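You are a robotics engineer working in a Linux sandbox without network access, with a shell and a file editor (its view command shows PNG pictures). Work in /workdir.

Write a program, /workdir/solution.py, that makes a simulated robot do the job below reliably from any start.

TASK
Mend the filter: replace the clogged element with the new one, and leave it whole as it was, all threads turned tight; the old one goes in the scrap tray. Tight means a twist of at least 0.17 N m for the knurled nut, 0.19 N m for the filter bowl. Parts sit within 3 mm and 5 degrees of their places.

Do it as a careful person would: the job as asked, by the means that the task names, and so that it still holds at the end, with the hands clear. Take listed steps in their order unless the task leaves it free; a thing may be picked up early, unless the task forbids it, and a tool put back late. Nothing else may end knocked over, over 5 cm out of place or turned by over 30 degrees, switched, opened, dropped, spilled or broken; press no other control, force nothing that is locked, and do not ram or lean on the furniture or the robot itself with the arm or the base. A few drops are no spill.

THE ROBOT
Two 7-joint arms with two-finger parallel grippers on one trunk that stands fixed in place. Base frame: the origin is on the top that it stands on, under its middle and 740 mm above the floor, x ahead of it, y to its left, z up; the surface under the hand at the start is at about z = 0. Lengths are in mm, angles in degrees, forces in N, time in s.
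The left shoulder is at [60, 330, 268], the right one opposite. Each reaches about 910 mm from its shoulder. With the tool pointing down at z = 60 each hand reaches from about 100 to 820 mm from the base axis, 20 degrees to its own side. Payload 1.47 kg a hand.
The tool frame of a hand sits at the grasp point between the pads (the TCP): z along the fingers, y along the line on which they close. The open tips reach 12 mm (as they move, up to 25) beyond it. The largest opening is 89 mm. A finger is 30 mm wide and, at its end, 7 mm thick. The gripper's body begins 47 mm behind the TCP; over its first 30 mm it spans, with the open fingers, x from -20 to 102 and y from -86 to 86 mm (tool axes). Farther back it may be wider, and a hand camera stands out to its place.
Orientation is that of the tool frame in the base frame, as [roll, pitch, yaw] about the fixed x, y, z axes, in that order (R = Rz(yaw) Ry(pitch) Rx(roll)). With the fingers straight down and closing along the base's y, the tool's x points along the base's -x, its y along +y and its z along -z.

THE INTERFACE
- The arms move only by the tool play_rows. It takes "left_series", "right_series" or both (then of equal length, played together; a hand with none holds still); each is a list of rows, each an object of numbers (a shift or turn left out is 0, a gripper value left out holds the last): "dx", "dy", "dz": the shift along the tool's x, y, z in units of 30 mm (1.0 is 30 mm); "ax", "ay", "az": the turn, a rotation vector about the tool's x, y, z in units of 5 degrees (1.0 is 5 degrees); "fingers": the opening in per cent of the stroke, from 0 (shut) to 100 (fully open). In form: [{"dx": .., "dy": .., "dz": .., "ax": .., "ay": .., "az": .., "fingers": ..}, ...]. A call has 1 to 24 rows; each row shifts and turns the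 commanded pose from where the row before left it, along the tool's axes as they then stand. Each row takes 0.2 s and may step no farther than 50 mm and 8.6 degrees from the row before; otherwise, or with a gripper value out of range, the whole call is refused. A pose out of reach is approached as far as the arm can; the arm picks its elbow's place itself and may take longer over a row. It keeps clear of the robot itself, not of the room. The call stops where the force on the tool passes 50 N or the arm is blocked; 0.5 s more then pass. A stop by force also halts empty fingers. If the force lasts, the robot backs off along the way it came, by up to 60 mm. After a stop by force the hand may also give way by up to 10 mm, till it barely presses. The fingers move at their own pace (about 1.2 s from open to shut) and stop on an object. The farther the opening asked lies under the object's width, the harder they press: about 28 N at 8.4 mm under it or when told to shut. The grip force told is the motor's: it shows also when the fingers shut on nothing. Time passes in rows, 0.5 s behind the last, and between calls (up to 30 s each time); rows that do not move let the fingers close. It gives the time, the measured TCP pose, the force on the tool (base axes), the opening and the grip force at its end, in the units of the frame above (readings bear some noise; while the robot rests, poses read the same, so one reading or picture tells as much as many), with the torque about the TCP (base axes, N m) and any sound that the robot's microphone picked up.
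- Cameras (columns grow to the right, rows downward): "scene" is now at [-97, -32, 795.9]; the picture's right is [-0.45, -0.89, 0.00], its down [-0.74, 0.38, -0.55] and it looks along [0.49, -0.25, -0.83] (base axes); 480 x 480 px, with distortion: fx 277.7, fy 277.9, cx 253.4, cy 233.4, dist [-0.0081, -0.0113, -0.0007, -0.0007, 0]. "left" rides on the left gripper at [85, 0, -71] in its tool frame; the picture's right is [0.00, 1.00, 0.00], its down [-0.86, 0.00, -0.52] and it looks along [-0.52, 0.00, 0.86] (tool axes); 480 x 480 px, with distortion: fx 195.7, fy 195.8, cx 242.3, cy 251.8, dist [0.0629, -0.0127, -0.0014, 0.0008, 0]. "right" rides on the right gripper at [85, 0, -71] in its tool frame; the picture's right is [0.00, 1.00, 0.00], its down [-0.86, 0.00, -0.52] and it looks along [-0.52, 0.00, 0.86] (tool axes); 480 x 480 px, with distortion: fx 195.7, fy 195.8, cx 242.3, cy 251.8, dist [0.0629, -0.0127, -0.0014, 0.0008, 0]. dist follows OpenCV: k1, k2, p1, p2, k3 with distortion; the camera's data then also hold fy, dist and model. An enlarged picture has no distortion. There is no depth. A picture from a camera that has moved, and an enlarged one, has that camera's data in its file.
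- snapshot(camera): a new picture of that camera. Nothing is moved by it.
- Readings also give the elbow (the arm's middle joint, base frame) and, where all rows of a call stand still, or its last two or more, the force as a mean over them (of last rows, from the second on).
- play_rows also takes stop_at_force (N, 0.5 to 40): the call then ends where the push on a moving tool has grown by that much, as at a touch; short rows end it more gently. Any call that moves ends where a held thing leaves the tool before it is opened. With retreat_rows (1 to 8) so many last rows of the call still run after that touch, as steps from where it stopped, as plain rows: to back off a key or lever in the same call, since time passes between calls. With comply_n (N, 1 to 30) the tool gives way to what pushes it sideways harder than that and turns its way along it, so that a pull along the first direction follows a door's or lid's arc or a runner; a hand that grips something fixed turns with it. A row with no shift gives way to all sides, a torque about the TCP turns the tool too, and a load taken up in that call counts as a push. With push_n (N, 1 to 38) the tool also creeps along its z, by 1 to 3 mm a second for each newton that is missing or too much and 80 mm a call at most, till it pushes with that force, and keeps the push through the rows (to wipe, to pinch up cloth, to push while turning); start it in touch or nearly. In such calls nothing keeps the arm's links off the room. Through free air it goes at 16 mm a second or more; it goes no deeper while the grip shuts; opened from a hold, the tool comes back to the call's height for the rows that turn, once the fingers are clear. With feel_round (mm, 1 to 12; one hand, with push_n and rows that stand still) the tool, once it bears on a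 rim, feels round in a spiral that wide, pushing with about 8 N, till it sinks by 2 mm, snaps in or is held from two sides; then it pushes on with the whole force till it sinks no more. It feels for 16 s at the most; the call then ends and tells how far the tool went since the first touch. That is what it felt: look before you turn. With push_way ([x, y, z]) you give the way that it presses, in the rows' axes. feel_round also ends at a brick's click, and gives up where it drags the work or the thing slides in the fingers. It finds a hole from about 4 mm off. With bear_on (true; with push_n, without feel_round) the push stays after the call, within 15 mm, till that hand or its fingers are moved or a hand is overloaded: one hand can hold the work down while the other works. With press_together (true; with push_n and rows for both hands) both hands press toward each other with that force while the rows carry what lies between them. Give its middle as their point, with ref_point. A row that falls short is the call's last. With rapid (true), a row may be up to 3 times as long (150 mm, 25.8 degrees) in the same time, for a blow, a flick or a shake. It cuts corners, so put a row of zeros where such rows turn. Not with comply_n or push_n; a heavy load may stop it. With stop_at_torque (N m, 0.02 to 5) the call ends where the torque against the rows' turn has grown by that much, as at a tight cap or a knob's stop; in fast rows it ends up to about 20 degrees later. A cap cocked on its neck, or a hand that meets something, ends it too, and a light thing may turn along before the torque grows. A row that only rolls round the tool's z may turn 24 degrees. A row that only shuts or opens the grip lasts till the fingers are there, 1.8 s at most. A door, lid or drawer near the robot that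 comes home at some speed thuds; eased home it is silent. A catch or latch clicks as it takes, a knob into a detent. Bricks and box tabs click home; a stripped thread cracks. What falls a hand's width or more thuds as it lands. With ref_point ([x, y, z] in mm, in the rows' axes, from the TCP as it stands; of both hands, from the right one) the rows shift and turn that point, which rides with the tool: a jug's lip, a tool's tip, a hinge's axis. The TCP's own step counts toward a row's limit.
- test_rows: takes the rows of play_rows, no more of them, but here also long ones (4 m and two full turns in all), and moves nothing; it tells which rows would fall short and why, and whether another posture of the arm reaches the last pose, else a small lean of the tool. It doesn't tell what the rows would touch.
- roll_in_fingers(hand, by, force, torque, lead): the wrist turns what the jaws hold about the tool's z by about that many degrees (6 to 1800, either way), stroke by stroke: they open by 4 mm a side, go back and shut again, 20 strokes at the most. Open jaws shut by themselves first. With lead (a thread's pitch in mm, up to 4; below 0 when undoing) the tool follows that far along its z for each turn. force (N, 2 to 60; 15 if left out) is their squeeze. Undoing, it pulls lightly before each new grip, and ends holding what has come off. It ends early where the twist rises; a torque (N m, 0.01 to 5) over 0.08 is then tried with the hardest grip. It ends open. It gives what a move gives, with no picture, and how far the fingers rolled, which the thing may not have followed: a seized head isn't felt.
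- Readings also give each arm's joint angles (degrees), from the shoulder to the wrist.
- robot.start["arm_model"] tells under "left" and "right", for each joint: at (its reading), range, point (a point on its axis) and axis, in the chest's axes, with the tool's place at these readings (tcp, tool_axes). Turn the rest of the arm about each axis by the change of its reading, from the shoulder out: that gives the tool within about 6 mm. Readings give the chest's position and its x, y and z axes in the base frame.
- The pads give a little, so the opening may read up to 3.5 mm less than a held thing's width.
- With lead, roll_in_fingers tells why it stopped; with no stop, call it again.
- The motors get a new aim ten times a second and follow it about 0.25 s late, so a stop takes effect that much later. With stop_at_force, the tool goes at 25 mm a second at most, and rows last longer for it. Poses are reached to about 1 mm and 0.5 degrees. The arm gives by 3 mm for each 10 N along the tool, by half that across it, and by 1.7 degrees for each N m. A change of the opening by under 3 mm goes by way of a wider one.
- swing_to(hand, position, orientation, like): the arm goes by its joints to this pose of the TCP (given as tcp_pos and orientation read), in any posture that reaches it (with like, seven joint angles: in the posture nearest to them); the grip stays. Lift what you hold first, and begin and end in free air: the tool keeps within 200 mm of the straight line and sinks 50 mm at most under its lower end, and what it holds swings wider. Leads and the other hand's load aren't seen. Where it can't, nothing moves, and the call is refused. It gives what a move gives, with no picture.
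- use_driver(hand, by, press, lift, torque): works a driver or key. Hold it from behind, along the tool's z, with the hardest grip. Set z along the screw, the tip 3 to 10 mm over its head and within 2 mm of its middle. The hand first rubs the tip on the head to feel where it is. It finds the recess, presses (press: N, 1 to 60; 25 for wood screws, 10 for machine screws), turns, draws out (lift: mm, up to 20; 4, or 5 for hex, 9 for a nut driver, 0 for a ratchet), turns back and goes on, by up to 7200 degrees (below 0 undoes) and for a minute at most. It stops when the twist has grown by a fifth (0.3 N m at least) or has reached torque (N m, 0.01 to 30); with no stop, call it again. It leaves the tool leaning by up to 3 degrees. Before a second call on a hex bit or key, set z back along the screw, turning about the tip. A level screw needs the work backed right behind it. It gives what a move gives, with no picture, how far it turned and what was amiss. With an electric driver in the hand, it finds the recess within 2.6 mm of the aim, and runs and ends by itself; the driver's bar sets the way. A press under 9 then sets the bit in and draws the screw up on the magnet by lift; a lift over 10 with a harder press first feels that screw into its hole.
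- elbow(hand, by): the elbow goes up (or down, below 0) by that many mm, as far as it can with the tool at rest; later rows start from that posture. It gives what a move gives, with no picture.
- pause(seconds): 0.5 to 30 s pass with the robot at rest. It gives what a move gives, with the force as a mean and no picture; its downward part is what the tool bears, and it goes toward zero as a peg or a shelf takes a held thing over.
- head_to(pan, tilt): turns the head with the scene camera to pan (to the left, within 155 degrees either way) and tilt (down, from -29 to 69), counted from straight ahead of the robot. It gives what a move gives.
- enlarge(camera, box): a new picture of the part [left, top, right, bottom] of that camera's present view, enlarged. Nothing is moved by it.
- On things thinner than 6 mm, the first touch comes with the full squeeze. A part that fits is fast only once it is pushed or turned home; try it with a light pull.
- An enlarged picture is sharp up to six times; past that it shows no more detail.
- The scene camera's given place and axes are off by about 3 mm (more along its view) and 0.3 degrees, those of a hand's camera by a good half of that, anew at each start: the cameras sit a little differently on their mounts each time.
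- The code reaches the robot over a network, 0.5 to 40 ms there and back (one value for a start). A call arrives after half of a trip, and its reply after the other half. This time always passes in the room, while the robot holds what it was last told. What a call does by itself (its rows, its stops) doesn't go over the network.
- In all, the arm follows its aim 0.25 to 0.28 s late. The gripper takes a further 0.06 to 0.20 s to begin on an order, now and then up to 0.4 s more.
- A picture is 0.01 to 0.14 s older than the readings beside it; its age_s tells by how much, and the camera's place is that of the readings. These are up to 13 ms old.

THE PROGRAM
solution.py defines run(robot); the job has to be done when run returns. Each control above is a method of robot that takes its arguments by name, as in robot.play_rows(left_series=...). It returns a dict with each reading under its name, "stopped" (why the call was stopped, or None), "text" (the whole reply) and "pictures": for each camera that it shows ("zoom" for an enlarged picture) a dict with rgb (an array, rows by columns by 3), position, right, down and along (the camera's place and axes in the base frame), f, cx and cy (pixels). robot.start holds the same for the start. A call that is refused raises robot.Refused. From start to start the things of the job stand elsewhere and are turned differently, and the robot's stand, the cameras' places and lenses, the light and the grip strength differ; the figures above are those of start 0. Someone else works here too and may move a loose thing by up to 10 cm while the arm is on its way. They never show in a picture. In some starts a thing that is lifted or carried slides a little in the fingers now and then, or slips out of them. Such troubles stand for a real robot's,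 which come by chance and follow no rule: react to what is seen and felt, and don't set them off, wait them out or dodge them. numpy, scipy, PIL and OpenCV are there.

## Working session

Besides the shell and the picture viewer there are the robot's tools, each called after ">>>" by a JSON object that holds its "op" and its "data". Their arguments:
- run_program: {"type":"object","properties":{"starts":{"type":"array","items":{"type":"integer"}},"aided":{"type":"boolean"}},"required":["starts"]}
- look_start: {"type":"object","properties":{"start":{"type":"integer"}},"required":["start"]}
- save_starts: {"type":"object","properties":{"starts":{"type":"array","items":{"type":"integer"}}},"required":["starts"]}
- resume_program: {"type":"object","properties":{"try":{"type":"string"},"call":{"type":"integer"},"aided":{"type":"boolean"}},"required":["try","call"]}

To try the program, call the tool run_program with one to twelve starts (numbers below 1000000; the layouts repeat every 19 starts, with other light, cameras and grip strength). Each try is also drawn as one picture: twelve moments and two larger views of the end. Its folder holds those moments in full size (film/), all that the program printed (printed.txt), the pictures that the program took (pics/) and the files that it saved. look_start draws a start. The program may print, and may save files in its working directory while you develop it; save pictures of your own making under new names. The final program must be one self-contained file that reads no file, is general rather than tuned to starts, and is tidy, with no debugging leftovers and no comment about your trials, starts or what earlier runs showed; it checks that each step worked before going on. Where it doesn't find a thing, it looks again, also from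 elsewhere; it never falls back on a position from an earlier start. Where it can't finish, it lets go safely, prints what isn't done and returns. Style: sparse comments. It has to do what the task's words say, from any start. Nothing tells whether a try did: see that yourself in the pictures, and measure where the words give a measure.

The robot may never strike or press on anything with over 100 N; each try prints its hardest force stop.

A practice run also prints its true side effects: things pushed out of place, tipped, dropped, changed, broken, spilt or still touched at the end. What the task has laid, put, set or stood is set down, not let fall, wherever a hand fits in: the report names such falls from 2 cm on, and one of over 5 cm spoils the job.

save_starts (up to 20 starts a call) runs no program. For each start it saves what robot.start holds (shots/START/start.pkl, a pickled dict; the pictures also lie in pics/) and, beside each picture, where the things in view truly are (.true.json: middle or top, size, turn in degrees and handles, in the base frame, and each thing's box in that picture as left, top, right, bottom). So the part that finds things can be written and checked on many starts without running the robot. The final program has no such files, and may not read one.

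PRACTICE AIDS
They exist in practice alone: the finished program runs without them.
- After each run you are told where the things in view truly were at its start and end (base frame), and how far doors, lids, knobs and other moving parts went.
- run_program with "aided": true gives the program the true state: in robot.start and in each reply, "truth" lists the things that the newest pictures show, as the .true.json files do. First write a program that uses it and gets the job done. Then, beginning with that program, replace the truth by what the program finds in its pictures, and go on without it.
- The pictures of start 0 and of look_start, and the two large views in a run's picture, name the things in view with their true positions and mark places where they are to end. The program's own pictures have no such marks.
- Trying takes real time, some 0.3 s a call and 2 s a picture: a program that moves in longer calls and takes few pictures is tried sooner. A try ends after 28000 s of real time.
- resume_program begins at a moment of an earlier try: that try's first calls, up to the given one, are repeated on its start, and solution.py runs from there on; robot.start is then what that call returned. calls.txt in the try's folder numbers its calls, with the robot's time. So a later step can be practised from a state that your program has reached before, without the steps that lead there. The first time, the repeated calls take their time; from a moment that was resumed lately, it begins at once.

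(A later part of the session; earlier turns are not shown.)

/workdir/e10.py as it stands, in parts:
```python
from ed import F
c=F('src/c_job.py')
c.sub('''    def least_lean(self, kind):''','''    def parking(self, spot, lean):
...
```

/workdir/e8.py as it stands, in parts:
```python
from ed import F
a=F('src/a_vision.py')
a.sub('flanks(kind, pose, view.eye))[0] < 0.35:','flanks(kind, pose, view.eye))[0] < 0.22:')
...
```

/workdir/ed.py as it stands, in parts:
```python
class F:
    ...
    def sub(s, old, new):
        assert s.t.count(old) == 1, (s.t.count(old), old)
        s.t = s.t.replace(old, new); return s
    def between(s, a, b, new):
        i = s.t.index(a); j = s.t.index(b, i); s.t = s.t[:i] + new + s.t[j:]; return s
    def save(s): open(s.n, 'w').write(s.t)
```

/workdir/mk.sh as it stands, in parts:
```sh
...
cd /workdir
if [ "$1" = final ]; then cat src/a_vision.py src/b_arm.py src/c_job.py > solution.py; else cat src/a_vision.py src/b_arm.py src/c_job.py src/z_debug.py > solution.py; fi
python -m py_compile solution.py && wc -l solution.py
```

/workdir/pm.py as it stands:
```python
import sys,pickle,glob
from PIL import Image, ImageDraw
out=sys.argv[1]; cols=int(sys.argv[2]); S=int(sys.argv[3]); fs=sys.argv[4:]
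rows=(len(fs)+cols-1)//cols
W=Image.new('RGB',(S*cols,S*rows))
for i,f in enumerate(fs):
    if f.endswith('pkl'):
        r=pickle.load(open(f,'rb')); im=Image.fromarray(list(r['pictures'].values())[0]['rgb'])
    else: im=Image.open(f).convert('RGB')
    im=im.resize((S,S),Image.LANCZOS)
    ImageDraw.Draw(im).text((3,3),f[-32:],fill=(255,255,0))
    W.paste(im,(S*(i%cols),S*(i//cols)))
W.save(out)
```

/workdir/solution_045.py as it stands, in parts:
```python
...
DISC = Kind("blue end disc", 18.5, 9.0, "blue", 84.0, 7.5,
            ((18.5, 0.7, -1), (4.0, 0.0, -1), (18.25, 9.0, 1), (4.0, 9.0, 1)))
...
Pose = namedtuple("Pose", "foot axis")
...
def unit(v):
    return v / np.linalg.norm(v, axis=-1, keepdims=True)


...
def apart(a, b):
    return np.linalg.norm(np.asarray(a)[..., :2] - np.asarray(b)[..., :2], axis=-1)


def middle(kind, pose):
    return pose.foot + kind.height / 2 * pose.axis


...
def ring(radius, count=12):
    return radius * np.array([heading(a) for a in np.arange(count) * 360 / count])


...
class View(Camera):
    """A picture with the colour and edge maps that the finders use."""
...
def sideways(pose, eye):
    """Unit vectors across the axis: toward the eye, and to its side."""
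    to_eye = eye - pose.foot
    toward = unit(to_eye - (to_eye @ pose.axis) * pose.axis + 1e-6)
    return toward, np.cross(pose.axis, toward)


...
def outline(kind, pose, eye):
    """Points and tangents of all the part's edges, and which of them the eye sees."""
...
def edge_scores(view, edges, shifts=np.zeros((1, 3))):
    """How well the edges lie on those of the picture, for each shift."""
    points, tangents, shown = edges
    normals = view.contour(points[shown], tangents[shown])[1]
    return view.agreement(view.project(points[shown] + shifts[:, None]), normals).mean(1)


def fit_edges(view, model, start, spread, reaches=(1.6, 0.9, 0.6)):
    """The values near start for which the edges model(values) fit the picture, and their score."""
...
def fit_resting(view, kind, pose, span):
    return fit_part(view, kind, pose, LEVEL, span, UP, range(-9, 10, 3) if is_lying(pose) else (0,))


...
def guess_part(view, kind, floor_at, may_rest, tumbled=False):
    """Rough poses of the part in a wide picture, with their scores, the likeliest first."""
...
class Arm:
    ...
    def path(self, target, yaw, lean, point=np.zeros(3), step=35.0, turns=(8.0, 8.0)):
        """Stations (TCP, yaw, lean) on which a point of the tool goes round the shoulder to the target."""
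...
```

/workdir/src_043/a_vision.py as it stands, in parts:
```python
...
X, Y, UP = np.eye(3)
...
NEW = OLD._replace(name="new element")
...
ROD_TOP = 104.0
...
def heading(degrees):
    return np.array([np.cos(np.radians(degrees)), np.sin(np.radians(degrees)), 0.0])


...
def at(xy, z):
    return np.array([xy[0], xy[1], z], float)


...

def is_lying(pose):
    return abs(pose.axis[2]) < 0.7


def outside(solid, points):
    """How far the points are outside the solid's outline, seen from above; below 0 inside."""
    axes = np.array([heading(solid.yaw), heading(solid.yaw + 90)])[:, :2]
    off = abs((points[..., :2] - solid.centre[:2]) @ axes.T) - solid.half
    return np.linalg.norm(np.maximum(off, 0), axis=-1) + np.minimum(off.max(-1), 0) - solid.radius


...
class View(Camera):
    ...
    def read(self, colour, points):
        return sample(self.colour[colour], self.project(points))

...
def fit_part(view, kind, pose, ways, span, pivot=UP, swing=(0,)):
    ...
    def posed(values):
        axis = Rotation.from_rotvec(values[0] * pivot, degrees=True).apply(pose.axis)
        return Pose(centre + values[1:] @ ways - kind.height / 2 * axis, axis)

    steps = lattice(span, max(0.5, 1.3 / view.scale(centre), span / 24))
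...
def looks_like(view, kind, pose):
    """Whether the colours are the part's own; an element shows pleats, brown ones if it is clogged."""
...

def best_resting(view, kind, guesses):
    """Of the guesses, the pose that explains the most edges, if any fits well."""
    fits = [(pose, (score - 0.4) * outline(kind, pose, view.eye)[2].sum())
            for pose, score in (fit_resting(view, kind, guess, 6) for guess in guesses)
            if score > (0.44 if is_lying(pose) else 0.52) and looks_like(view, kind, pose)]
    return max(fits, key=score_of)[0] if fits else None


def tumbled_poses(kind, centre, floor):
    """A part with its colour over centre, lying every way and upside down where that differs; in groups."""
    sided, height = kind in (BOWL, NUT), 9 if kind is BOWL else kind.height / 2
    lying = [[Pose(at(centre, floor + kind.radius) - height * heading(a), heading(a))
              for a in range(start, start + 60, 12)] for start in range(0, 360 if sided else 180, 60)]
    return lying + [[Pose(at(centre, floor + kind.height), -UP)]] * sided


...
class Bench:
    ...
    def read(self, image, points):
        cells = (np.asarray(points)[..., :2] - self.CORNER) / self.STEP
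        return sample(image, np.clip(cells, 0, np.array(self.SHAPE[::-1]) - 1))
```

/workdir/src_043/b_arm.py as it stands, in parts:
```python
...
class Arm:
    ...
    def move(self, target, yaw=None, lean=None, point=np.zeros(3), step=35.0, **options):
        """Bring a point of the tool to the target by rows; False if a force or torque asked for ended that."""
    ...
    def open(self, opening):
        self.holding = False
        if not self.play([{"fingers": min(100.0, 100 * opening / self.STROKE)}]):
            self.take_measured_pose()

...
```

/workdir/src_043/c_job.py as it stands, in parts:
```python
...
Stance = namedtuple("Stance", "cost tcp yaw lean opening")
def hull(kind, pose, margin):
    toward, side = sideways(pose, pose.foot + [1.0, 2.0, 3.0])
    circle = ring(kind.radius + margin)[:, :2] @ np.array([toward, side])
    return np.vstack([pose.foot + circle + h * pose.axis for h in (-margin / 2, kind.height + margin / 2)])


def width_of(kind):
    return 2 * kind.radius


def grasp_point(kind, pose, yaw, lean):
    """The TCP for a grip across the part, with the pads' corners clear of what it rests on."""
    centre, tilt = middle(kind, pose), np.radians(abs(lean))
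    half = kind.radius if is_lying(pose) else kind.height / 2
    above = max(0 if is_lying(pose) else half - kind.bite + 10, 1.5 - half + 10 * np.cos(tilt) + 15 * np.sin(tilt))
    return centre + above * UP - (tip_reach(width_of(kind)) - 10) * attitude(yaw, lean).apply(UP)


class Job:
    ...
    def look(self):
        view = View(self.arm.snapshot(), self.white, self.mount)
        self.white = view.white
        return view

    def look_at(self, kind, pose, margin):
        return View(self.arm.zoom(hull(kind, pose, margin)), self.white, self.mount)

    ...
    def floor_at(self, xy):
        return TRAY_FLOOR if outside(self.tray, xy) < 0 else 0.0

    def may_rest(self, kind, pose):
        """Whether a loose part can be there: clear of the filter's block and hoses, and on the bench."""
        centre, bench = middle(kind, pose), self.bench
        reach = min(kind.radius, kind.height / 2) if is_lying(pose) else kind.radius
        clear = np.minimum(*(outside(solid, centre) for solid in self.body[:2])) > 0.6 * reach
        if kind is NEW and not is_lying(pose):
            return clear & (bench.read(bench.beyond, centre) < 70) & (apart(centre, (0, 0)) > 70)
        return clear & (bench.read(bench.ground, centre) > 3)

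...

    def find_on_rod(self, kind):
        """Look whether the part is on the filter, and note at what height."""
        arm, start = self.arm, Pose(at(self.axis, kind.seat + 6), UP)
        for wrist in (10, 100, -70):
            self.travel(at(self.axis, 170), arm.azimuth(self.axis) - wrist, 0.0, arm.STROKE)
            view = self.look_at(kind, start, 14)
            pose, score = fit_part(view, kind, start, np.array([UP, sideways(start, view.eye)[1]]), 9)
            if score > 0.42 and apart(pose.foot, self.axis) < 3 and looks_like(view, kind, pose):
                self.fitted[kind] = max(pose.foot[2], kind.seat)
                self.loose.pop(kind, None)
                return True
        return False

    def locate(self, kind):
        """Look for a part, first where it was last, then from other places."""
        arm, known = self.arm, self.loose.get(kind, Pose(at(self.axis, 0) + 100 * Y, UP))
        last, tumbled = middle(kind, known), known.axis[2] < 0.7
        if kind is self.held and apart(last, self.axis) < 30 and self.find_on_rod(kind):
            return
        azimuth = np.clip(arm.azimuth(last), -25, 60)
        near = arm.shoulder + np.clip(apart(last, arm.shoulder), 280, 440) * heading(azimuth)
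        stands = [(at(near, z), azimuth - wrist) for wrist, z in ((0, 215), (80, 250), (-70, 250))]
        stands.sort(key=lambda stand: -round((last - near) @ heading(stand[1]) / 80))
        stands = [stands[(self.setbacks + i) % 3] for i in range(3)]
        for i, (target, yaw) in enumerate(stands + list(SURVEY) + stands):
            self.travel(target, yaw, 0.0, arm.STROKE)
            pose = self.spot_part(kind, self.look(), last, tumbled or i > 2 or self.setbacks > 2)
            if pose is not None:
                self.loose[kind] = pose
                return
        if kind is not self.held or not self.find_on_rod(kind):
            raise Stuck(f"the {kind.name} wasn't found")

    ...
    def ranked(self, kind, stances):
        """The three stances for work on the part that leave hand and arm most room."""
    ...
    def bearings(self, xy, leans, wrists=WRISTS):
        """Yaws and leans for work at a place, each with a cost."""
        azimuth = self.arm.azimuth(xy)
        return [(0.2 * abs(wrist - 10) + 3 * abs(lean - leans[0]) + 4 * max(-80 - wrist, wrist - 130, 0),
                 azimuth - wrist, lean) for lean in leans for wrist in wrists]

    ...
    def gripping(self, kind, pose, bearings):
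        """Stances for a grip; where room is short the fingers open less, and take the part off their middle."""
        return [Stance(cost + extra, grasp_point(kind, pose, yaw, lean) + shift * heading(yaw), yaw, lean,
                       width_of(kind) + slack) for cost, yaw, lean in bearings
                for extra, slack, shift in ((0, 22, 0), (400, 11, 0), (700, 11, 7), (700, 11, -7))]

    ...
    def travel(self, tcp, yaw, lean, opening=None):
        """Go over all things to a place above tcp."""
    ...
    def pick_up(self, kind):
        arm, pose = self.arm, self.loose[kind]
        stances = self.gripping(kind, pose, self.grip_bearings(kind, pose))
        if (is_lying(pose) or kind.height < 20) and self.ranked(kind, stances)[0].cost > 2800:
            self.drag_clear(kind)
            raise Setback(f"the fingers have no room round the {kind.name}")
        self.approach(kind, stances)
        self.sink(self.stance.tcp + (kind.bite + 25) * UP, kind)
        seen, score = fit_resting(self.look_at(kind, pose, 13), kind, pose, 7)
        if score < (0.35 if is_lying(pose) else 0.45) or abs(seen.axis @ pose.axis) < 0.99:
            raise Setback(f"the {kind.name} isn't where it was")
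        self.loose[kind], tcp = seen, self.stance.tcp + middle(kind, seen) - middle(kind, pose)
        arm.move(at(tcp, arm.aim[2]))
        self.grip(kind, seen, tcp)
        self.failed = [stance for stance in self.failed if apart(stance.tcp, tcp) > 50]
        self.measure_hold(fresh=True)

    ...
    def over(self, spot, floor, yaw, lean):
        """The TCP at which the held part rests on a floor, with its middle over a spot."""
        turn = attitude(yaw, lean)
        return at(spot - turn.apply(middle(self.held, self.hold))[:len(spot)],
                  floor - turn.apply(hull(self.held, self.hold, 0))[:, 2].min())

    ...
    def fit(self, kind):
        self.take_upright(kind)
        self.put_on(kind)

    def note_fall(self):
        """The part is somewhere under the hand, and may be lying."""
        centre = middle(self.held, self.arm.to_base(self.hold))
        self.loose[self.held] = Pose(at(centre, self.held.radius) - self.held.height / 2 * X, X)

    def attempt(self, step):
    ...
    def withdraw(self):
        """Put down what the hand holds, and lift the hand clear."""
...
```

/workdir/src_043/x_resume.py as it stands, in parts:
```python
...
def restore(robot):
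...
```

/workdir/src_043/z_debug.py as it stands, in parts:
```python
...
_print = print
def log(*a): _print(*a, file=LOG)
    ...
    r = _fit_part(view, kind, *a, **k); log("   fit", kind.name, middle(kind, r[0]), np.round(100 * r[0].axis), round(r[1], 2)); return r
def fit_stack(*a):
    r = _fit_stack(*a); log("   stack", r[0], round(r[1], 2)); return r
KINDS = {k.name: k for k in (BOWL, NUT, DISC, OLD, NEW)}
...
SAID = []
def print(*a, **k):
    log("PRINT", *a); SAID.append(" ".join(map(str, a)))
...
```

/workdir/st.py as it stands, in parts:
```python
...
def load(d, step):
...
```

```bash
cd /workdir && for s in 4104 4110; do echo "== $s"; ls runs/048_start$s/pics | grep png | sed 's/.png//' | tr '\n' ' '; echo; done; A=runs/048_start4104/pics; python pm.py /tmp/f4104.png 6 230 $(ls $A/*.png | awk -F/ '{n=substr($NF,1,3)+0; if(n>=205) print}' | head -24)
```

```text
== 4104
000_left 000_right 000_scene 007_right 010_right 013_zoom 014_right 016_zoom 019_zoom 021_zoom 023_zoom 027_right 028_zoom 085_zoom 086_zoom 095_right 098_zoom 101_zoom 103_zoom 207_zoom 213_right 216_zoom 218_zoom 221_zoom 233_zoom 242_right 243_zoom 250_zoom 255_right 256_zoom 262_zoom 267_right 268_zoom 275_zoom 280_right 281_zoom 288_zoom 293_right 294_zoom 302_zoom 308_right 309_zoom 315_zoom 320_right 321_zoom 327_zoom 332_right 333_zoom 340_zoom 345_right 346_zoom 352_zoom 359_right 360_zoom 365_zoom 370_right 371_zoom 377_zoom 
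== 4110
000_left 000_right 000_scene 009_right 012_right 015_zoom 016_right 018_zoom 021_zoom 023_zoom 025_zoom 029_right 030_zoom 087_zoom 088_zoom 097_right 100_zoom 103_zoom 105_zoom 210_zoom 215_right 219_zoom 221_zoom 223_zoom 236_zoom 243_right 246_zoom 248_zoom 250_zoom 262_zoom 267_right 271_zoom 273_zoom 275_zoom 281_right 288_right 289_zoom 294_zoom 299_zoom 306_zoom 309_zoom 312_zoom 320_zoom 323_right 324_zoom 330_zoom 335_right 336_zoom 343_zoom 347_zoom 355_zoom 357_zoom 361_zoom 368_zoom 371_right 372_zoom 378_zoom 382_zoom 389_zoom 391_zoom 394_zoom 477_zoom 481_right 482_zoom 487_zoom 491_zoom 499_zoom 502_zoom 503_zoom 506_zoom 507_zoom 553_zoom 
```

View /tmp/f4104.png

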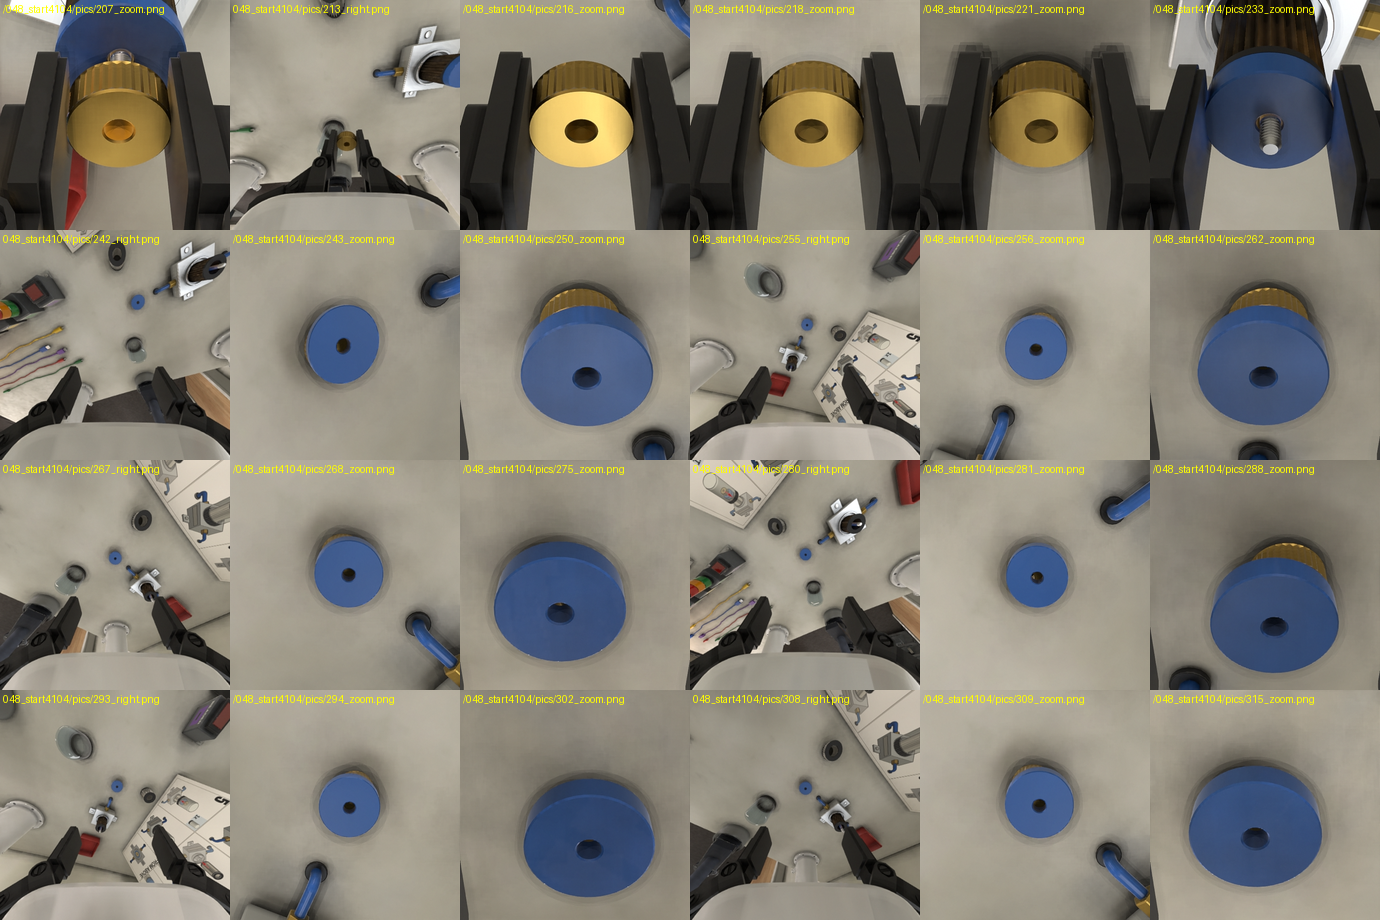

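```bash
cd /workdir && for f in rs.sh sl.sh src/x_resume.py src/x_drop.py src/x_slip.py src/x_place.py dr.py t6.py ed.py; do echo "#### $f"; cat $f; done; ls runs | sed 's/_start.*//' | uniq -c | tail -22 | tr '\n' ' '; ls -d runs/044*
```

```text
#### rs.sh
#!/bin/bash
# usage: rs.sh COUNT run:call ...
cd /workdir; ./mk.sh; cat src/x_resume.py >> solution.py; echo "COUNT = $1" >> solution.py; shift
python -c "import sys; print('RESUMES =', [(a.split(':')[0], int(a.split(':')[1])) for a in sys.argv[1:]])" "$@" >> solution.py
#### sl.sh
#!/bin/bash
cd /workdir; ./mk.sh; cat src/x_slip.py >> solution.py; echo "SALT, WHICH = $1, '${2:-lay_aside discard_old fit}'" >> solution.py
#### src/x_resume.py

import glob, re, os
def restore(robot):
    here = np.array(robot.start["right_tcp_pos"])
    found = []
    for d, n in RESUMES:
        d = "/workdir/runs/" + d; last = None
        for l in open(d + "/log.txt"):
            m = re.match(r"(\d+) \w+ ([\d.]+) \d+ (\S+) (\S+) (\S+) /", l)
            if m and int(m[1]) <= n: last = m
        found.append((abs(float(last[2]) - robot.start["time_s"]) + np.abs(np.array(last.groups()[2:], float) - here).max(), d, n))
    _, d, n = min(found); f = [f for f in sorted(glob.glob(d + "/s0*.pkl")) if int(f[-8:-4]) <= n]
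    state = pickle.load(open(f[-1], "rb"))
    spy = Spy(robot); spy.n = n
    now, spy.start = spy.start, pickle.load(open(f"/workdir/shots/{int(d.split('start')[1]) % 19}/start.pkl", "rb"))
    job = Job(spy); job.arm.reply = now; job.arm.take_measured_pose()
    for k in ("white", "mount", "axis", "misreading", "taken"): setattr(job, k, state[k])
    job.tray = Solid(*state["tray"]) if "body" in state else Solid(state["tray"], 90, np.array([60, 45]), 0, 30, 5)
    job.body = [Solid(*b) for b in state["body"]] if "body" in state else [Solid(job.axis, 90, *shape) for shape in (((35, 35), 0, 34), ((75, 0), 8, 26), ((11, 58), 0, 9), ((0, 0), 26, 46), ((0, 0), 4, ROD_TOP))]
    job.loose = {KINDS[k]: Pose(*p) for k, p in state["loose"].items()}
    job.fitted = {KINDS[k]: z for k, z in state["fitted"].items()}
    job.held, job.hold, job.arm.holding = KINDS.get(state["held"]), state["hold"] and Pose(*state["hold"]), state["holding"]
    job.bench = Bench.__new__(Bench); job.bench.__dict__.update(pickle.load(open(d + "/bench.pkl", "rb")))
    log("   axis", job.axis, "mount", job.mount, "resumed", f[-1])
    return spy, job, state["step"]
STEPS = [("lay_aside", k.name) for k in (BOWL, NUT, DISC)] + [("discard_old", None)] + [("fit", k.name) for k in (NEW, DISC, NUT, BOWL)]
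COUNT = 99
def before(job): pass
def run(robot):
    spy, job, step = restore(robot)
    try:
        before(job)
        for name, kind in STEPS[STEPS.index(step):][:COUNT]:
            job.attempt(partial(getattr(job, name), KINDS[kind]) if kind else getattr(job, name))
        job.withdraw()
    except Exception:
        log(traceback.format_exc()); SAID.append(traceback.format_exc()[-200:])
    _print("retries", sum("Trying" in s for s in SAID), [s for s in SAID if "Trying" not in s], "t", spy.t, "n", spy.n, "el", spy.minelbow)
#### src/x_drop.py

_resting = resting_poses
def resting_poses(kind, centre, floor): return _resting(kind, centre, floor)[:1]
def run(robot):
    spy = Spy(robot); job = Job(spy); arm = job.arm
    rng = np.random.default_rng(int(abs(arm.position[0] * 10)))
    try:
        job.survey()
        for kind in (BOWL, NUT, DISC, OLD, NEW):
            job.attempt(lambda: job.take(kind))
            spot = job.choose_spot(kind)
            lean = {BOWL: 45.0, NUT: -75.0, DISC: -75.0, OLD: 50.0, NEW: 50.0}[kind]
            try:
                job.carry_over(spot, 0.0, lean, [kind])
                arm.move(job.over(spot, 60.0 if kind is not BOWL else 30.0, arm.yaw, arm.lean))
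            except (Setback, Stuck) as e: _print(e, end="; ")
            arm.open(89); arm.play([{}] * 10)
            job.travel(at(spot, 220), arm.azimuth(spot) - 10, 0.0)
            job.look()
            t = spy.truth[kind.name]
            _print(kind.name[:6], lean, round(job.cruise(lean)), "moved", round(apart(t["centre"], spot)), "z", t["centre"][2], "tilt", t["tilt"], end="; ")
            job.loose[kind] = Pose(at(t["centre"], 0), UP)
        for kind in (BOWL, NUT, DISC, OLD, NEW):
            c = np.array(spy.truth[kind.name]["centre"])
            if c[2] < 0: continue
            azimuth = np.clip(arm.azimuth(c), -25, 55)
            near = arm.shoulder + np.clip(apart(c, arm.shoulder), 280, 420) * heading(azimuth)
            for wrist, z in ((0, 215), (80, 250), (-70, 250)):
                job.travel(at(near, z) + np.r_[rng.normal(0, 25, 2), 0], azimuth - wrist, 0.0)
                log("SHOT", kind.name, spy.n + 1)
                job.look()
                try: job.look_at(kind, Pose(c - kind.height / 2 * UP + np.r_[rng.normal(0, 4, 2), 0], UP), 26)
                except Setback: pass
    except Exception:
        _print(traceback.format_exc()[-100:]); log(traceback.format_exc())
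#### src/x_slip.py

DROPPED, PLAN, RNG = set(), {}, []
_check = Arm.check
def check(self, went_well=True):
    job = JOB[0]
    if not RNG: RNG.append(np.random.default_rng(int(abs(self.robot.start["right_tcp_pos"][0] * 10)) + SALT))
    key = STEP[0]
    if went_well and self.holding and job.held not in job.fitted and key not in DROPPED and key[0] in WHICH and self.to_base(job.hold).foot[2] > 25:
        PLAN.setdefault(key, int(RNG[0].integers(1, 7)))
        PLAN[key] -= 1
        if PLAN[key] <= 0:
            DROPPED.add(key)
            log("DROP", job.held.name, middle(job.held, self.to_base(job.hold)), "rel axis", middle(job.held, self.to_base(job.hold))[:2] - job.axis, "lean", round(self.lean))
            self.play([{"fingers": min(100.0, (self.holding + 10) / 0.89)}]); self.play([{"fingers": 0.0}]); self.play([{}] * 3)
    _check(self, went_well)
Arm.check = check
JOB, STEP = [None], [None]
_attempt2 = Job.attempt
def attempt2(self, step):
    JOB[0] = self
    STEP[0] = step_name(step)
    return _attempt2(self, step)
Job.attempt = attempt2
#### src/x_place.py

def run(robot):
    spy, job, step = restore(robot); arm = job.arm
    try:
        for name, rel, lean in CASES:
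            kind = KINDS[name]
            if kind is OLD and DISC in job.fitted: job.attempt(partial(job.lay_aside, DISC))
            job.attempt(partial(job.take_upright, kind))
            spot = at(job.axis + rel, 0)
            yaw = arm.azimuth(spot) - 10 if lean else bearing(np.r_[rel, 0]) if rel[0] > 0 or rel[1] > 0 else 0.0
            yaw = arm.azimuth(spot) - np.clip(wrapped(arm.azimuth(spot) - yaw), -100, 140)
            job.travel(job.over(spot, 42.0, yaw, lean), yaw, lean)
            arm.move(job.over(spot, 42.0, yaw, lean), step=8.0, stop_at_force=6.0)
            log("DROP", kind.name, rel); arm.open(width_of(kind) + 8); job.note_fall()
            job.attempt(partial(job.lay_aside, kind))
        job.withdraw()
    except Exception:
        log(traceback.format_exc()); SAID.append(traceback.format_exc()[-200:])
    _print("retries", sum("Trying" in s for s in SAID), [s for s in SAID if "Trying" not in s], "t", spy.t, "n", spy.n, "el", spy.minelbow)
#### dr.py
import sys,re
for d in sys.argv[1:]:
    L=open(d+'/log.txt').read().split('\n'); n=0; print('#',d)
    for i,l in enumerate(L):
        m=re.match(r'(\d+) ',l)
        if m: n=int(m.group(1))
        if l.startswith('DROP'):
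            name=l[5:10]; t=None
            for k in L[i:]:
                x=re.search(r"\('%s', (\[.*?\]), (\d+)\)"%name,k)
                if x: t=x.groups(); break
            print(n,re.sub(r'\s+',' ',l[5:]),'->',t)
        elif l.startswith('PRINT') and 'slipped' not in l: print('   ',n,l[6:90])
        elif 'Error' in l: print('   ',n,l[:100])
        elif 'leant' in l: print('   ',n,'LEANT')
#### t6.py
import sys,pickle,time,numpy as np
from multiprocessing import Pool
import solution as S
from solution import *
from shots_of import shots
K={k.name:k for k in (BOWL,NUT,DISC,OLD,NEW)}
def cls(p): return 'L' if is_lying(p) else 'U' if p.axis[2]>0 else 'F'
def one(a):
    run,name,n=a; kind=K[name]
    try: w=pickle.load(open(f'runs/{run}/p{n:04d}.pkl','rb')); z=pickle.load(open(f'runs/{run}/p{n+1:04d}.pkl','rb'))
    except FileNotFoundError: return ''
    t=[t for t in w['truth']+z['truth'] if t['name']==name]
    if not t: return ''
    t=t[0]; c=np.array(t['centre']); tc='U' if t['tilt']<30 else 'L' if t['tilt']<120 else 'F'
    t0=time.process_time()
    v=View(w['pictures']['right']); zv=View(z['pictures']['zoom'],v.white)
    floor=lambda xy: 0.0; may=lambda k,p: apart(middle(k,p),c)<80
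    g=[(p,s) for p,s in guess_part(v,kind,floor,may,True) if s>0.2]
    near=[p for p,s in g if apart(middle(kind,p),c)<30]
    rank=[i for i,(p,s) in enumerate(g) if apart(middle(kind,p),c)<30][:1]
    if not near: return f'{run[4:]} {name[:8]} {n} {tc} NO GUESS {v.project(c).round()}'
    p=best_resting(zv,kind,near)
    if p is None: return f'{run[4:]} {name[:8]} {n} {tc} NONE'
    s=fit_resting(zv,kind,p,1)[1]
    ok=(cls(p)==tc or (tc=='F' and cls(p)=='U' and kind not in (NUT,BOWL))) and apart(middle(kind,p),c)<5
    other=[]
    for k in K.values():
        if k is not kind:
            gg=[q for q,ss in guess_part(v,k,floor,may,True) if ss>0.2 and apart(middle(k,q),c)<30]
            if gg:
                q=best_resting(zv,k,gg)
                if q is not None: other.append((k.name[:5],cls(q),round(float(fit_resting(zv,k,q,1)[1]),2)))
    line=f'{run[4:]} {name[:8]} {n} {tc} -> {cls(p)} {s:.2f} err {apart(middle(kind,p),c):.1f} rank {rank} {other} {"" if ok else "BAD"}'
    return line if not ok or other or s<0.55 or len(sys.argv)>1 else 'ok'
jobs=[(r,k,n) for r in [f'022_start{i}' for i in (4,5,6,8,10)] for k,n in shots(r)]
with Pool(2) as P: out=P.map(one,jobs)
print('\n'.join(l for l in out if l and l!='ok')); print(out.count('ok'),'ok')
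#### ed.py
class F:
    def __init__(s, name): s.n = '/workdir/' + name; s.t = open(s.n).read()
    def sub(s, old, new):
        assert s.t.count(old) == 1, (s.t.count(old), old)
        s.t = s.t.replace(old, new); return s
    def between(s, a, b, new):
        i = s.t.index(a); j = s.t.index(b, i); s.t = s.t[:i] + new + s.t[j:]; return s
    def save(s): open(s.n, 'w').write(s.t)
      1 027       1 028       1 029       1 030       1 031       1 032       1 033       4 034       1 035       1 036       4 037      12 038       4 039       1 040       1 041       1 042       1 043      10 044      10 045       9 046       1 047      12 048 runs/044_start200
runs/044_start208
runs/044_start213
runs/044_start214
runs/044_start217
runs/044_start220
runs/044_start221
runs/044_start223
runs/044_start225
runs/044_start8
```

```bash
cd /workdir && nproc && python dr.py runs/034* runs/037* runs/039* 2>&1 | cut -c1-150 | grep -v "^   " | sed 's/rel axis//' | head -90; python - <<'E'
import pickle,glob
f=sorted(glob.glob('/workdir/runs/044_start200/p*.pkl'))[30]
print([t for t in pickle.load(open(f,'rb'))['truth']][:2])
E
```

```text
2
# runs/034_start0
66 filter bowl [ 336.5 -130.4 165.2]  [ 1.4 74.3] lean 0 -> ('[324.0, -68.0, 29.0]', '91')
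# runs/034_start4
71 filter bowl [355.6 25.1 164.8]  [ 20.6 229.5] lean 0 -> ('[363.0, -2.0, 29.0]', '91')
204 knurled nut [355.1 -64.6 129.3]  [ 20.1 139.8] lean 2 -> ('[384.0, -166.0, 8.0]', '0')
# runs/034_start5
67 filter bowl [260.9 -10. 164.3]  [-23.7 144.6] lean 0 -> ('[207.0, 24.0, 29.0]', '91')
208 knurled nut [271.4 -85.9 129.8]  [-13.2 68.6] lean 0 -> ('[252.0, -87.0, 8.0]', '180')
# runs/034_start8
65 filter bowl [ 334.8 -155.2 155.4]  [-0.1 0.2] lean 0 -> ('[335.0, -155.0, 83.0]', '0')
234 knurled nut [ 335.5 -155.3 119.7]  [0.7 0.2] lean 0 -> ('[335.0, -155.0, 107.0]', '0')
285 blue end disc [ 247.7 -107.7 126.5]  [-87.2 47.8] lean 0 -> ('[248.0, -107.0, 19.0]', '90')
337 clogged element [ 324.9 -346.5 58.5]  [ -10. -191.1] lean 0 -> ('[325.0, -347.0, 29.0]', '0')
# runs/037_start0
72 filter bowl [ 315. -129.2 164.5]  [-20.1 75.5] lean 0 -> ('[145.0, 30.0, 29.0]', '91')
# runs/037_start4
77 filter bowl [355.8 25.6 164.9]  [ 20.8 230. ] lean 0 -> ('[339.0, -24.0, 29.0]', '91')
208 knurled nut [344.8 -64. 129.1]  [ 9.7 140.5] lean 2 -> ('[221.0, -125.0, 8.0]', '180')
# runs/037_start5
73 filter bowl [261.7 -8.6 164.9]  [-23. 145.8] lean 0 -> ('[199.0, 52.0, 29.0]', '91')
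199 knurled nut [ 311.2 -102.7 129. ]  [26.6 51.7] lean 0 -> ('[270.0, -37.0, 13.0]', '90')
244 blue end disc [ 284.7 -154.5 115.9]  [ 0.1 -0.1] lean 0 -> ('[285.0, -155.0, 89.0]', '0')
283 clogged element [ 284.9 -154.3 137.5]  [0.2 0. ] lean 10 -> ('[285.0, -155.0, 59.0]', '0')
331 new element [ 192.3 -103.1 96.2]  [-92.3 51.2] lean 0 -> ('[194.0, -117.0, 25.0]', '0')
387 blue end disc [ 284.1 -153.8 126.6]  [-0.5 0.6] lean 0 -> ('[-893.0, 177.0, -721.0]', '90')
# runs/037_start8
71 filter bowl [ 334.9 -155.4 155.9]  [-0. 0.1] lean 0 -> ('[335.0, -155.0, 83.0]', '0')
193 knurled nut [ 334.6 -156.4 119.3]  [-0.4 -0.9] lean 0 -> ('[335.0, -155.0, 107.0]', '0')
# runs/039_start194
72 filter bowl [ 334.8 -205.4 175.3]  [-0.3 -0.2] lean 0 -> ('[335.0, -205.0, 83.0]', '0')
219 knurled nut [118.5 -63.3 129.6]  [-216.6 141.9] lean 0 -> ('[117.0, -62.0, 8.0]', '0')
266 blue end disc [146.2 5. 126.5]  [-189. 210.2] lean 0 -> ('[147.0, 3.0, 5.0]', '0')
314 clogged element [ 293.7 -384.2 244.7]  [ -41.4 -179. ] lean 0 -> ('[342.0, -378.0, 22.0]', '90')
393 new element [264.8 -63.6 102. ]  [-70.4 141.5] lean 0 -> ('[264.0, -64.0, 25.0]', '0')
450 blue end disc [ 334.7 -204.5 126.4]  [-0.4 0.7] lean 0 -> ('[335.0, -205.0, 89.0]', '0')
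497 knurled nut [ 336. -205.8 129.5]  [ 0.9 -0.6] lean 0 -> ('[335.0, -205.0, 107.0]', '0')
653 filter bowl [ 334.9 -205.4 191. ]  [-0.3 -0.2] lean 0 -> ('[335.0, -205.0, 83.0]', '0')
# runs/039_start195
76 filter bowl [185. 55.3 191.2]  [-99.7 211. ] lean 0 -> ('[157.0, 85.0, 29.0]', '91')
323 knurled nut [304.6 -99.7 129.3]  [19.9 56. ] lean 0 -> ('[304.0, -100.0, 8.0]', '0')
# runs/039_start198
74 filter bowl [ 335.1 -154.6 191.1]  [0.2 0.2] lean 0 -> ('[335.0, -155.0, 83.0]', '0')
211 knurled nut [334.9 -4.5 129.4]  [ 0.1 150.2] lean 0 -> ('[337.0, -6.0, 8.0]', '0')
254 blue end disc [ 335.5 -154.3 116.8]  [0.6 0.4] lean 0 -> ('[335.0, -155.0, 89.0]', '0')
301 clogged element [ 325.7 -344.2 57.7]  [ -9.2 -189.5] lean 0 -> ('[325.0, -344.0, 29.0]', '0')
355 new element [375.8 -76.6 102. ]  [40.9 78.1] lean 0 -> ('[375.0, -76.0, 25.0]', '0')
415 blue end disc [ 335. -154.8 117.5]  [ 0.2 -0.1] lean 0 -> ('[335.0, -155.0, 89.0]', '0')
461 knurled nut [333.9 -5. 79. ]  [ -1. 149.8] lean 0 -> ('[331.0, -3.0, 8.0]', '0')
587 filter bowl [290. -53.1 191.1]  [-44.8 101.7] lean 0 -> ('[235.0, -55.0, 29.0]', '91')
# runs/039_start200
75 filter bowl [252.1 -10.2 191. ]  [-33.1 144.4] lean 0 -> ('[291.0, -17.0, 29.0]', '91')
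316 knurled nut [374.7 -44.5 127.7]  [ 89.5 110.1] lean 2 -> ('[375.0, -45.0, 8.0]', '0')
359 blue end disc [ 285.4 -155.2 126.2]  [ 0.3 -0.6] lean 0 -> ('[285.0, -155.0, 89.0]', '0')
401 clogged element [ 285.2 -153.1 155.7]  [0.1 1.5] lean 10 -> ('[286.0, -155.0, 59.0]', '0')
457 new element [ 284.3 -154.8 136.6]  [-0.9 -0.2] lean 0 -> ('[284.0, -155.0, 59.0]', '0')
505 blue end disc [174.5 117. 126.2]  [-110.7 271.6] lean 0 -> ('[178.0, 111.0, 5.0]', '180')
562 knurled nut [ 284.9 -154.6 129.4]  [-0.3 -0. ] lean 0 -> ('[285.0, -155.0, 107.0]', '0')
705 filter bowl [ 285.1 -153.6 105.4]  [-0.1 1. ] lean 0 -> ('[285.0, -155.0, 83.0]', '0')
[{'name': 'new element', 'centre': [191.0, 5.0, 25.0], 'size': [36.0, 36.0, 50.0], 'yaw': -139.0, 'tilt': 0, 'foot_top_z': [0.0, 50.0]}, {'name': 'blue end disc', 'centre': [175.0, -75.0, 5.0], 'size': [37.0, 37.0, 9.0], 'yaw': -7.0, 'tilt': 0, 'foot_top_z': [0.0, 9.0]}]
```

```bash
cd /workdir && rm -rf src_045 && cp -r src src_045 && cat > free.py <<'E'
import sys; sys.path.insert(0,'/workdir')
from solution_045 import *

def fit_free(view, kind, pose, reaches=(2.5, 1.6, 0.9, 0.6)):
    """Fit a part that may be shifted and tilted any way."""
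    for reach in reaches:
        centre, (points, tangents, shown) = middle(kind, pose), outline(kind, pose, view.eye)
        across, ray = np.array(sideways(pose, view.eye)), unit(view.eye - centre)
        ways = np.array([np.cross(ray, across[1]), across[1], ray])

        def moved(values, points):
            return centre + values[:3] @ ways + (points - centre) @ cv2.Rodrigues(values[3:] @ across)[0]

        values = fit_edges(view, lambda v: (moved(v, points), tangents, shown), np.zeros(5),
                           np.array([3, 3, 20, 0.2, 0.2]), [reach])[0]
        foot, top = moved(values, pose.foot + np.outer([0, 1], pose.axis))
        pose = Pose(foot, top - foot)
    return pose, float(edge_scores(view, outline(kind, pose, view.eye))[0])

def perched_starts(view, kind, guess):
    centre, across = middle(kind, guess), np.array(sideways(guess, view.eye))
    for rise in (10, 55):
        for tilt in [np.zeros(2), *ring(0.55, 5)[:, :2]]:
            axis = unit(guess.axis + tilt @ across)
            yield Pose(centre + rise * unit(view.eye - centre) - kind.height / 2 * axis, axis)

def best_perched(view, kind, guesses):
    fits = [fit_free(view, kind, start, (5, 3, 1.6)) for guess in guesses for start in perched_starts(view, kind, guess)]
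    fits = [fit_free(view, kind, pose) for pose, _ in sorted(fits, key=score_of)[-8:]]
    return sorted(fits, key=score_of, reverse=True)
E
cat > t12.py <<'E'
from free import *
import json,glob,time
from PIL import Image
np.set_printoptions(precision=2,suppress=True)
def load(f):
    d=json.load(open(f[:-4]+'.json')); d['rgb']=np.array(Image.open(f).convert('RGB')); return d
A='runs/048_start4104/pics/'
for n in (242,255,267,280,293,308):
    v=View(load(f'{A}{n}_right.png')); z=View(load(f'{A}{n+1}_zoom.png'),v.white)
    c=np.array([334,-70,20.])
    g=[p for p,s in guess_part(v,DISC,lambda xy:0.,lambda k,p:apart(middle(k,p),c)<50,True) if apart(middle(DISC,p),c)<30]
    t=time.process_time()
    lv=max(fit_resting(z,DISC,p,6)[1] for p in g)
    f=best_perched(z,DISC,g)
    print(n,len(g),'level',round(lv,2),[(middle(DISC,p),p.axis,round(s,2)) for p,s in f[:1]],[round(s,2) for p,s in f],round(time.process_time()-t,1))
E
python t12.py
```

```text
242 3 level 0.62 [(array([332.61, -70.58,  19.45]), array([0.03, 0.03, 1.  ]), 0.97)] [0.97, 0.97, 0.97, 0.97, 0.97, 0.97, 0.89, 0.88] 3.9
255 4 level 0.64 [(array([333.88, -68.22,  24.03]), array([-0.12,  0.18,  0.98]), 0.87)] [0.87, 0.87, 0.87, 0.87, 0.87, 0.86, 0.86, 0.86] 5.0
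267 4 level 0.62 [(array([333.86, -70.91,  18.59]), array([0.03, 0.02, 1.  ]), 0.96)] [0.96, 0.94, 0.92, 0.86, 0.85, 0.85, 0.83, 0.83] 7.6
280 4 level 0.67 [(array([332.54, -70.65,  17.49]), array([ 0.03, -0.03,  1.  ]), 0.96)] [0.96, 0.96, 0.96, 0.96, 0.96, 0.96, 0.96, 0.93] 6.4
293 4 level 0.62 [(array([333.99, -68.32,  23.44]), array([-0.15,  0.21,  0.97]), 0.86)] [0.86, 0.86, 0.86, 0.86, 0.86, 0.85, 0.85, 0.84] 6.3
308 3 level 0.61 [(array([333.9 , -70.72,  18.19]), array([0.04, 0.01, 1.  ]), 0.95)] [0.95, 0.94, 0.94, 0.94, 0.84, 0.83, 0.83, 0.83] 6.5
```

```bash
cd /workdir && python - <<'E'
from ed import F
F('src/a_vision.py').sub('''def is_lying(pose):
''','''def pose_about(kind, centre, axis):
    return Pose(centre - kind.height / 2 * axis, axis)


def is_lying(pose):
''').sub('''        return Pose(centre + values[1:] @ ways - kind.height / 2 * axis, axis)
''','''        return pose_about(kind, centre + values[1:] @ ways, axis)
''').between('def best_resting(', 'def tumbled_poses(', '''def fit_free(view, kind, pose, reaches=(2.5, 1.6, 0.9, 0.6)):
    """Fit a part that may be shifted and tilted any way."""
    def moved(values, vectors):
        return vectors @ cv2.Rodrigues(values[3:] @ across)[0]

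    for reach in reaches:
        centre, (points, tangents, shown) = middle(kind, pose), outline(kind, pose, view.eye)
        across, ray = np.array(sideways(pose, view.eye)), unit(view.eye - centre)
        ways = np.array([np.cross(ray, across[1]), across[1], ray])
        values = fit_edges(view, lambda v: (centre + v[:3] @ ways + moved(v, points - centre), tangents, shown),
                           np.zeros(5), np.array([3, 3, 20, 0.2, 0.2]), [reach])[0]
        pose = pose_about(kind, centre + values[:3] @ ways, moved(values, pose.axis))
    return pose, edge_scores(view, outline(kind, pose, view.eye))[0]


def fits_perched(view, kind, guesses):
    """Fits for a part that may rest on top of something, or lean against it."""
    starts = [pose_about(kind, middle(kind, guess) + rise * unit(view.eye - middle(kind, guess)),
                         unit(guess.axis + tilt[:2] @ np.array(sideways(guess, view.eye))))
              for guess in guesses for rise in (10, 55) for tilt in (0 * X, *ring(0.55, 5))]
    fits = []
    for pose, _ in sorted((fit_free(view, kind, start, (5, 3, 1.6)) for start in starts), key=score_of)[-6:]:
        centre = middle(kind, pose)
        ray = unit(view.eye - centre)
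        # A round part looks much the same with its tilt mirrored about the line of sight.
        fits += [fit_free(view, kind, pose_about(kind, centre, axis))
                 for axis in (pose.axis, 2 * (pose.axis @ ray) * ray - pose.axis)]
    return fits


def best_fit(view, kind, fits, least=0.0):
    """Of the fits, the one that explains the most edges; no pose if none is good."""
    good = [(pose, score) for pose, score in fits
            if score > max(least, 0.44 if is_lying(pose) else 0.52) and looks_like(view, kind, pose)]
    return max(good, key=lambda fit: (fit[1] - 0.4) * outline(kind, fit[0], view.eye)[2].sum(), default=(None, 0.0))


''').save()
F('src/c_job.py').between('    def may_rest(', '    def find_on_rod(', '''    def over_bench(self, kind, pose):
        centre, bench = middle(kind, pose), self.bench
        if kind is NEW and not is_lying(pose):
            return (bench.read(bench.beyond, centre) < 70) & (apart(centre, (0, 0)) > 70)
        return bench.read(bench.ground, centre) > 3

    def may_rest(self, kind, pose):
        """Whether a part can rest level there: on the bench, and clear of the filter's block and hoses."""
        reach = min(kind.radius, kind.height / 2) if is_lying(pose) else kind.radius
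        gap = np.minimum(*(outside(solid, middle(kind, pose)) for solid in self.body[:2]))
        return (gap > 0.6 * reach) & self.over_bench(kind, pose)

    def is_perched(self, kind, pose):
        """Whether the part rests on top of something, or leans against it."""
        gap = hull(kind, pose, 0)[:, 2].min() - self.floor_at(middle(kind, pose))
        return -5 < gap < ROD_TOP and (gap > 3 or 0.1 < abs(pose.axis[2]) < 0.993)

    def recognise(self, kind, guesses, tumbled):
        """The pose of the part that an enlarged picture shows at these guesses, or None."""
        view = self.look_at(kind, guesses[0], 22)
        pose, score = best_fit(view, kind, [fit_resting(view, kind, guess, 6) for guess in guesses])
        if tumbled and score < 0.8:
            perched = best_fit(view, kind, fits_perched(view, kind, guesses), max(score + 0.1, 0.6))[0]
            if perched is not None and self.is_perched(kind, perched) and self.over_bench(kind, perched):
                return perched
        return pose if pose is not None and self.may_rest(kind, pose) else None

    def spot_part(self, kind, last, tumbled, anywhere):
        """The part's pose, if a wide picture and an enlargement of it show the part."""
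        guesses = guess_part(self.look(), kind, self.floor_at, self.over_bench if anywhere else self.may_rest, tumbled)
        guesses = [pose for pose, _ in sorted(guesses, key=lambda fit: apart(fit[0].foot, last) / 2000 - fit[1])]
        for _ in range(4):
            if not guesses:
                break
            near = [apart(middle(kind, guess), middle(kind, guesses[0])) < 30 for guess in guesses]
            pose = self.recognise(kind, [guess for guess, here in zip(guesses, near) if here], tumbled)
            if pose is not None:
                return pose
            guesses = [guess for guess, here in zip(guesses, near) if not here]
        return None

''').sub('''self.spot_part(kind, self.look(), last, tumbled or i > 2 or self.setbacks > 2)''','''self.spot_part(kind, last, tumbled or i > 2 or self.setbacks > 2, anywhere=i > 5)''').sub('''        return [Stance(cost + extra, grasp_point(kind, pose, yaw, lean) + shift * heading(yaw), yaw, lean,
                       width_of(kind) + slack) for cost, yaw, lean in bearings
''','''        return [Stance(cost + extra + 12000 * max(abs(pose.axis @ heading(yaw + 90)) - 0.1, 0),
                       grasp_point(kind, pose, yaw, lean) + shift * heading(yaw), yaw, lean, width_of(kind) + slack)
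                for cost, yaw, lean in bearings
''').sub('''        seen, score = fit_resting(self.look_at(kind, pose, 13), kind, pose, 7)
        if score < (0.35 if is_lying(pose) else 0.45) or abs(seen.axis @ pose.axis) < 0.99:
''','''        view = self.look_at(kind, pose, 13)
        seen, score = fit_resting(view, kind, pose, 7)
        if self.is_perched(kind, pose):
            seen, score = max(fit_free(view, kind, pose), fit_free(view, kind, seen), key=score_of)
        if score < (0.35 if is_lying(pose) else 0.45) or abs(seen.axis @ pose.axis) < 0.98:
''').sub('''Pose(at(centre, self.held.radius) - self.held.height / 2 * X, X)''','''pose_about(self.held, at(centre, self.held.radius), X)''').save()
F('src/z_debug.py').sub('''def fit_stack(*a):''','''_best_fit = best_fit
def best_fit(view, kind, fits, least=0.0):
    r = _best_fit(view, kind, fits, least); log("   best", "perched" if least else "level", kind.name, r[0] and middle(kind, r[0]), r[0] and np.round(100 * r[0].axis), round(r[1], 2)); return r
def fit_stack(*a):''').save()
E
cat > src/x_perch.py <<'E'

def run(robot):
    spy, job, step = restore(robot); arm = job.arm
    for name, base, rel, floor, lean in CASES:
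        try:
            kind = KINDS[name]
            job.attempt(partial(job.take_upright, kind))
            if base == "axis": origin = job.axis
            elif base == "tray": origin = job.tray.centre
            else: origin = middle(KINDS[base], job.loose[KINDS[base]])[:2]
            spot = at(origin + rel, 0)
            stances = [Stance(c, job.over(spot, floor + 3, y, lean), y, lean, width_of(kind) + 8) for c, y, l in job.bearings(spot, [lean])]
            _, tcp, yaw, lean, _ = job.ranked(kind, stances)[0]
            job.travel(tcp, yaw, lean)
            arm.move(tcp + 10 * UP, step=8.0, stop_at_force=5.0) and arm.move(tcp - 8 * UP, step=2.0, stop_at_force=3.0)
            log("DROP", kind.name, base, rel); arm.open(width_of(kind) + 8); job.note_fall()
            arm.move(arm.aim + 30 * UP, step=6.0)
            job.attempt(partial(job.lay_aside, kind))
        except Stuck as e:
            log("PRINT STUCK", e); SAID.append(str(e))
        except Exception:
            log(traceback.format_exc()); SAID.append(traceback.format_exc()[-200:])
    job.withdraw()
    _print("retries", sum("Trying" in s for s in SAID), [s for s in SAID if "Trying" not in s], "t", spy.t, "n", spy.n, "el", spy.minelbow)
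E
grep -n "== STEP" runs/044_start213/log.txt runs/044_start221/log.txt | cut -c1-110; grep -n "axis" runs/044_start213/log.txt runs/044_start221/log.txt | head; cat lg.py; sed -n 1,3p runs/044_start213/calls.txt
```

```text
runs/044_start213/log.txt:1:== STEP ('survey', None) at call 0
runs/044_start213/log.txt:28:== STEP ('g', 'new element') at call 19
runs/044_start213/log.txt:35:== STEP ('lay_aside', 'filter bowl') at call 23
runs/044_start213/log.txt:134:== STEP ('lay_aside', 'knurled nut') at call 85
runs/044_start213/log.txt:287:== STEP ('lay_aside', 'blue end disc') at call 191
runs/044_start213/log.txt:336:== STEP ('discard_old', None) at call 216
runs/044_start213/log.txt:390:== STEP ('fit', 'new element') at call 245
runs/044_start213/log.txt:455:== STEP ('fit', 'blue end disc') at call 281
runs/044_start213/log.txt:516:== STEP ('fit', 'knurled nut') at call 314
runs/044_start213/log.txt:680:== STEP ('fit', 'filter bowl') at call 423
runs/044_start213/log.txt:802:== STEP ('rise', None) at call 496
runs/044_start221/log.txt:1:== STEP ('survey', None) at call 0
runs/044_start221/log.txt:30:== STEP ('g', 'new element') at call 21
runs/044_start221/log.txt:38:== STEP ('lay_aside', 'filter bowl') at call 26
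runs/044_start221/log.txt:138:== STEP ('lay_aside', 'knurled nut') at call 89
runs/044_start221/log.txt:289:== STEP ('lay_aside', 'blue end disc') at call 193
runs/044_start221/log.txt:338:== STEP ('discard_old', None) at call 218
runs/044_start221/log.txt:394:== STEP ('fit', 'new element') at call 249
runs/044_start221/log.txt:415:== STEP ('fit', 'new element') at call 262
runs/044_start221/log.txt:484:== STEP ('fit', 'blue end disc') at call 300
runs/044_start221/log.txt:545:== STEP ('fit', 'knurled nut') at call 333
runs/044_start221/log.txt:701:== STEP ('fit', 'filter bowl') at call 436
runs/044_start221/log.txt:820:== STEP ('rise', None) at call 509
runs/044_start213/log.txt:27:   axis [ 334.7 -204.6] mount [-0.2  1.7  1.6] yaw 91
runs/044_start221/log.txt:29:   axis [ 335.4 -305.1] mount [ 1.2  0.7 -2.7] yaw 90
import sys,re
d,a,b=sys.argv[1],int(sys.argv[2]),int(sys.argv[3]); keep=sys.argv[4].split(',') if len(sys.argv)>4 else []
n=0
for l in open(f'runs/{d}/log.txt'):
    m=re.match(r'(\d+) ',l)
    if m: n=int(m.group(1))
    if not a<=n<=b or 'choose_stance' in l or 'in reach' in l or l.startswith('>> choose_spot'): continue
    l=l.rstrip().split(" # ")[0]
    if m and ('snapshot' in l or 'enlarge' in l):
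        l=l.split('[')[0]+' '.join(x for x in re.findall(r"\('.*?\)",l) if any(k in x for k in keep))
    l=l.replace('play_ ','').replace('stopped in ','').replace(' (right hand)','').replace('the commanded pose is now the measured one','').replace("the commanded pose now lies on the row's line",'')
    l=re.sub(r'/ -?1[78]\d\.\d ','/ ',l); l=re.sub(r'\| $','',l)
    print(l[:175])
1 3.2 s play_rows
2 5.1 s swing_to
3 8.2 s swing_to
```

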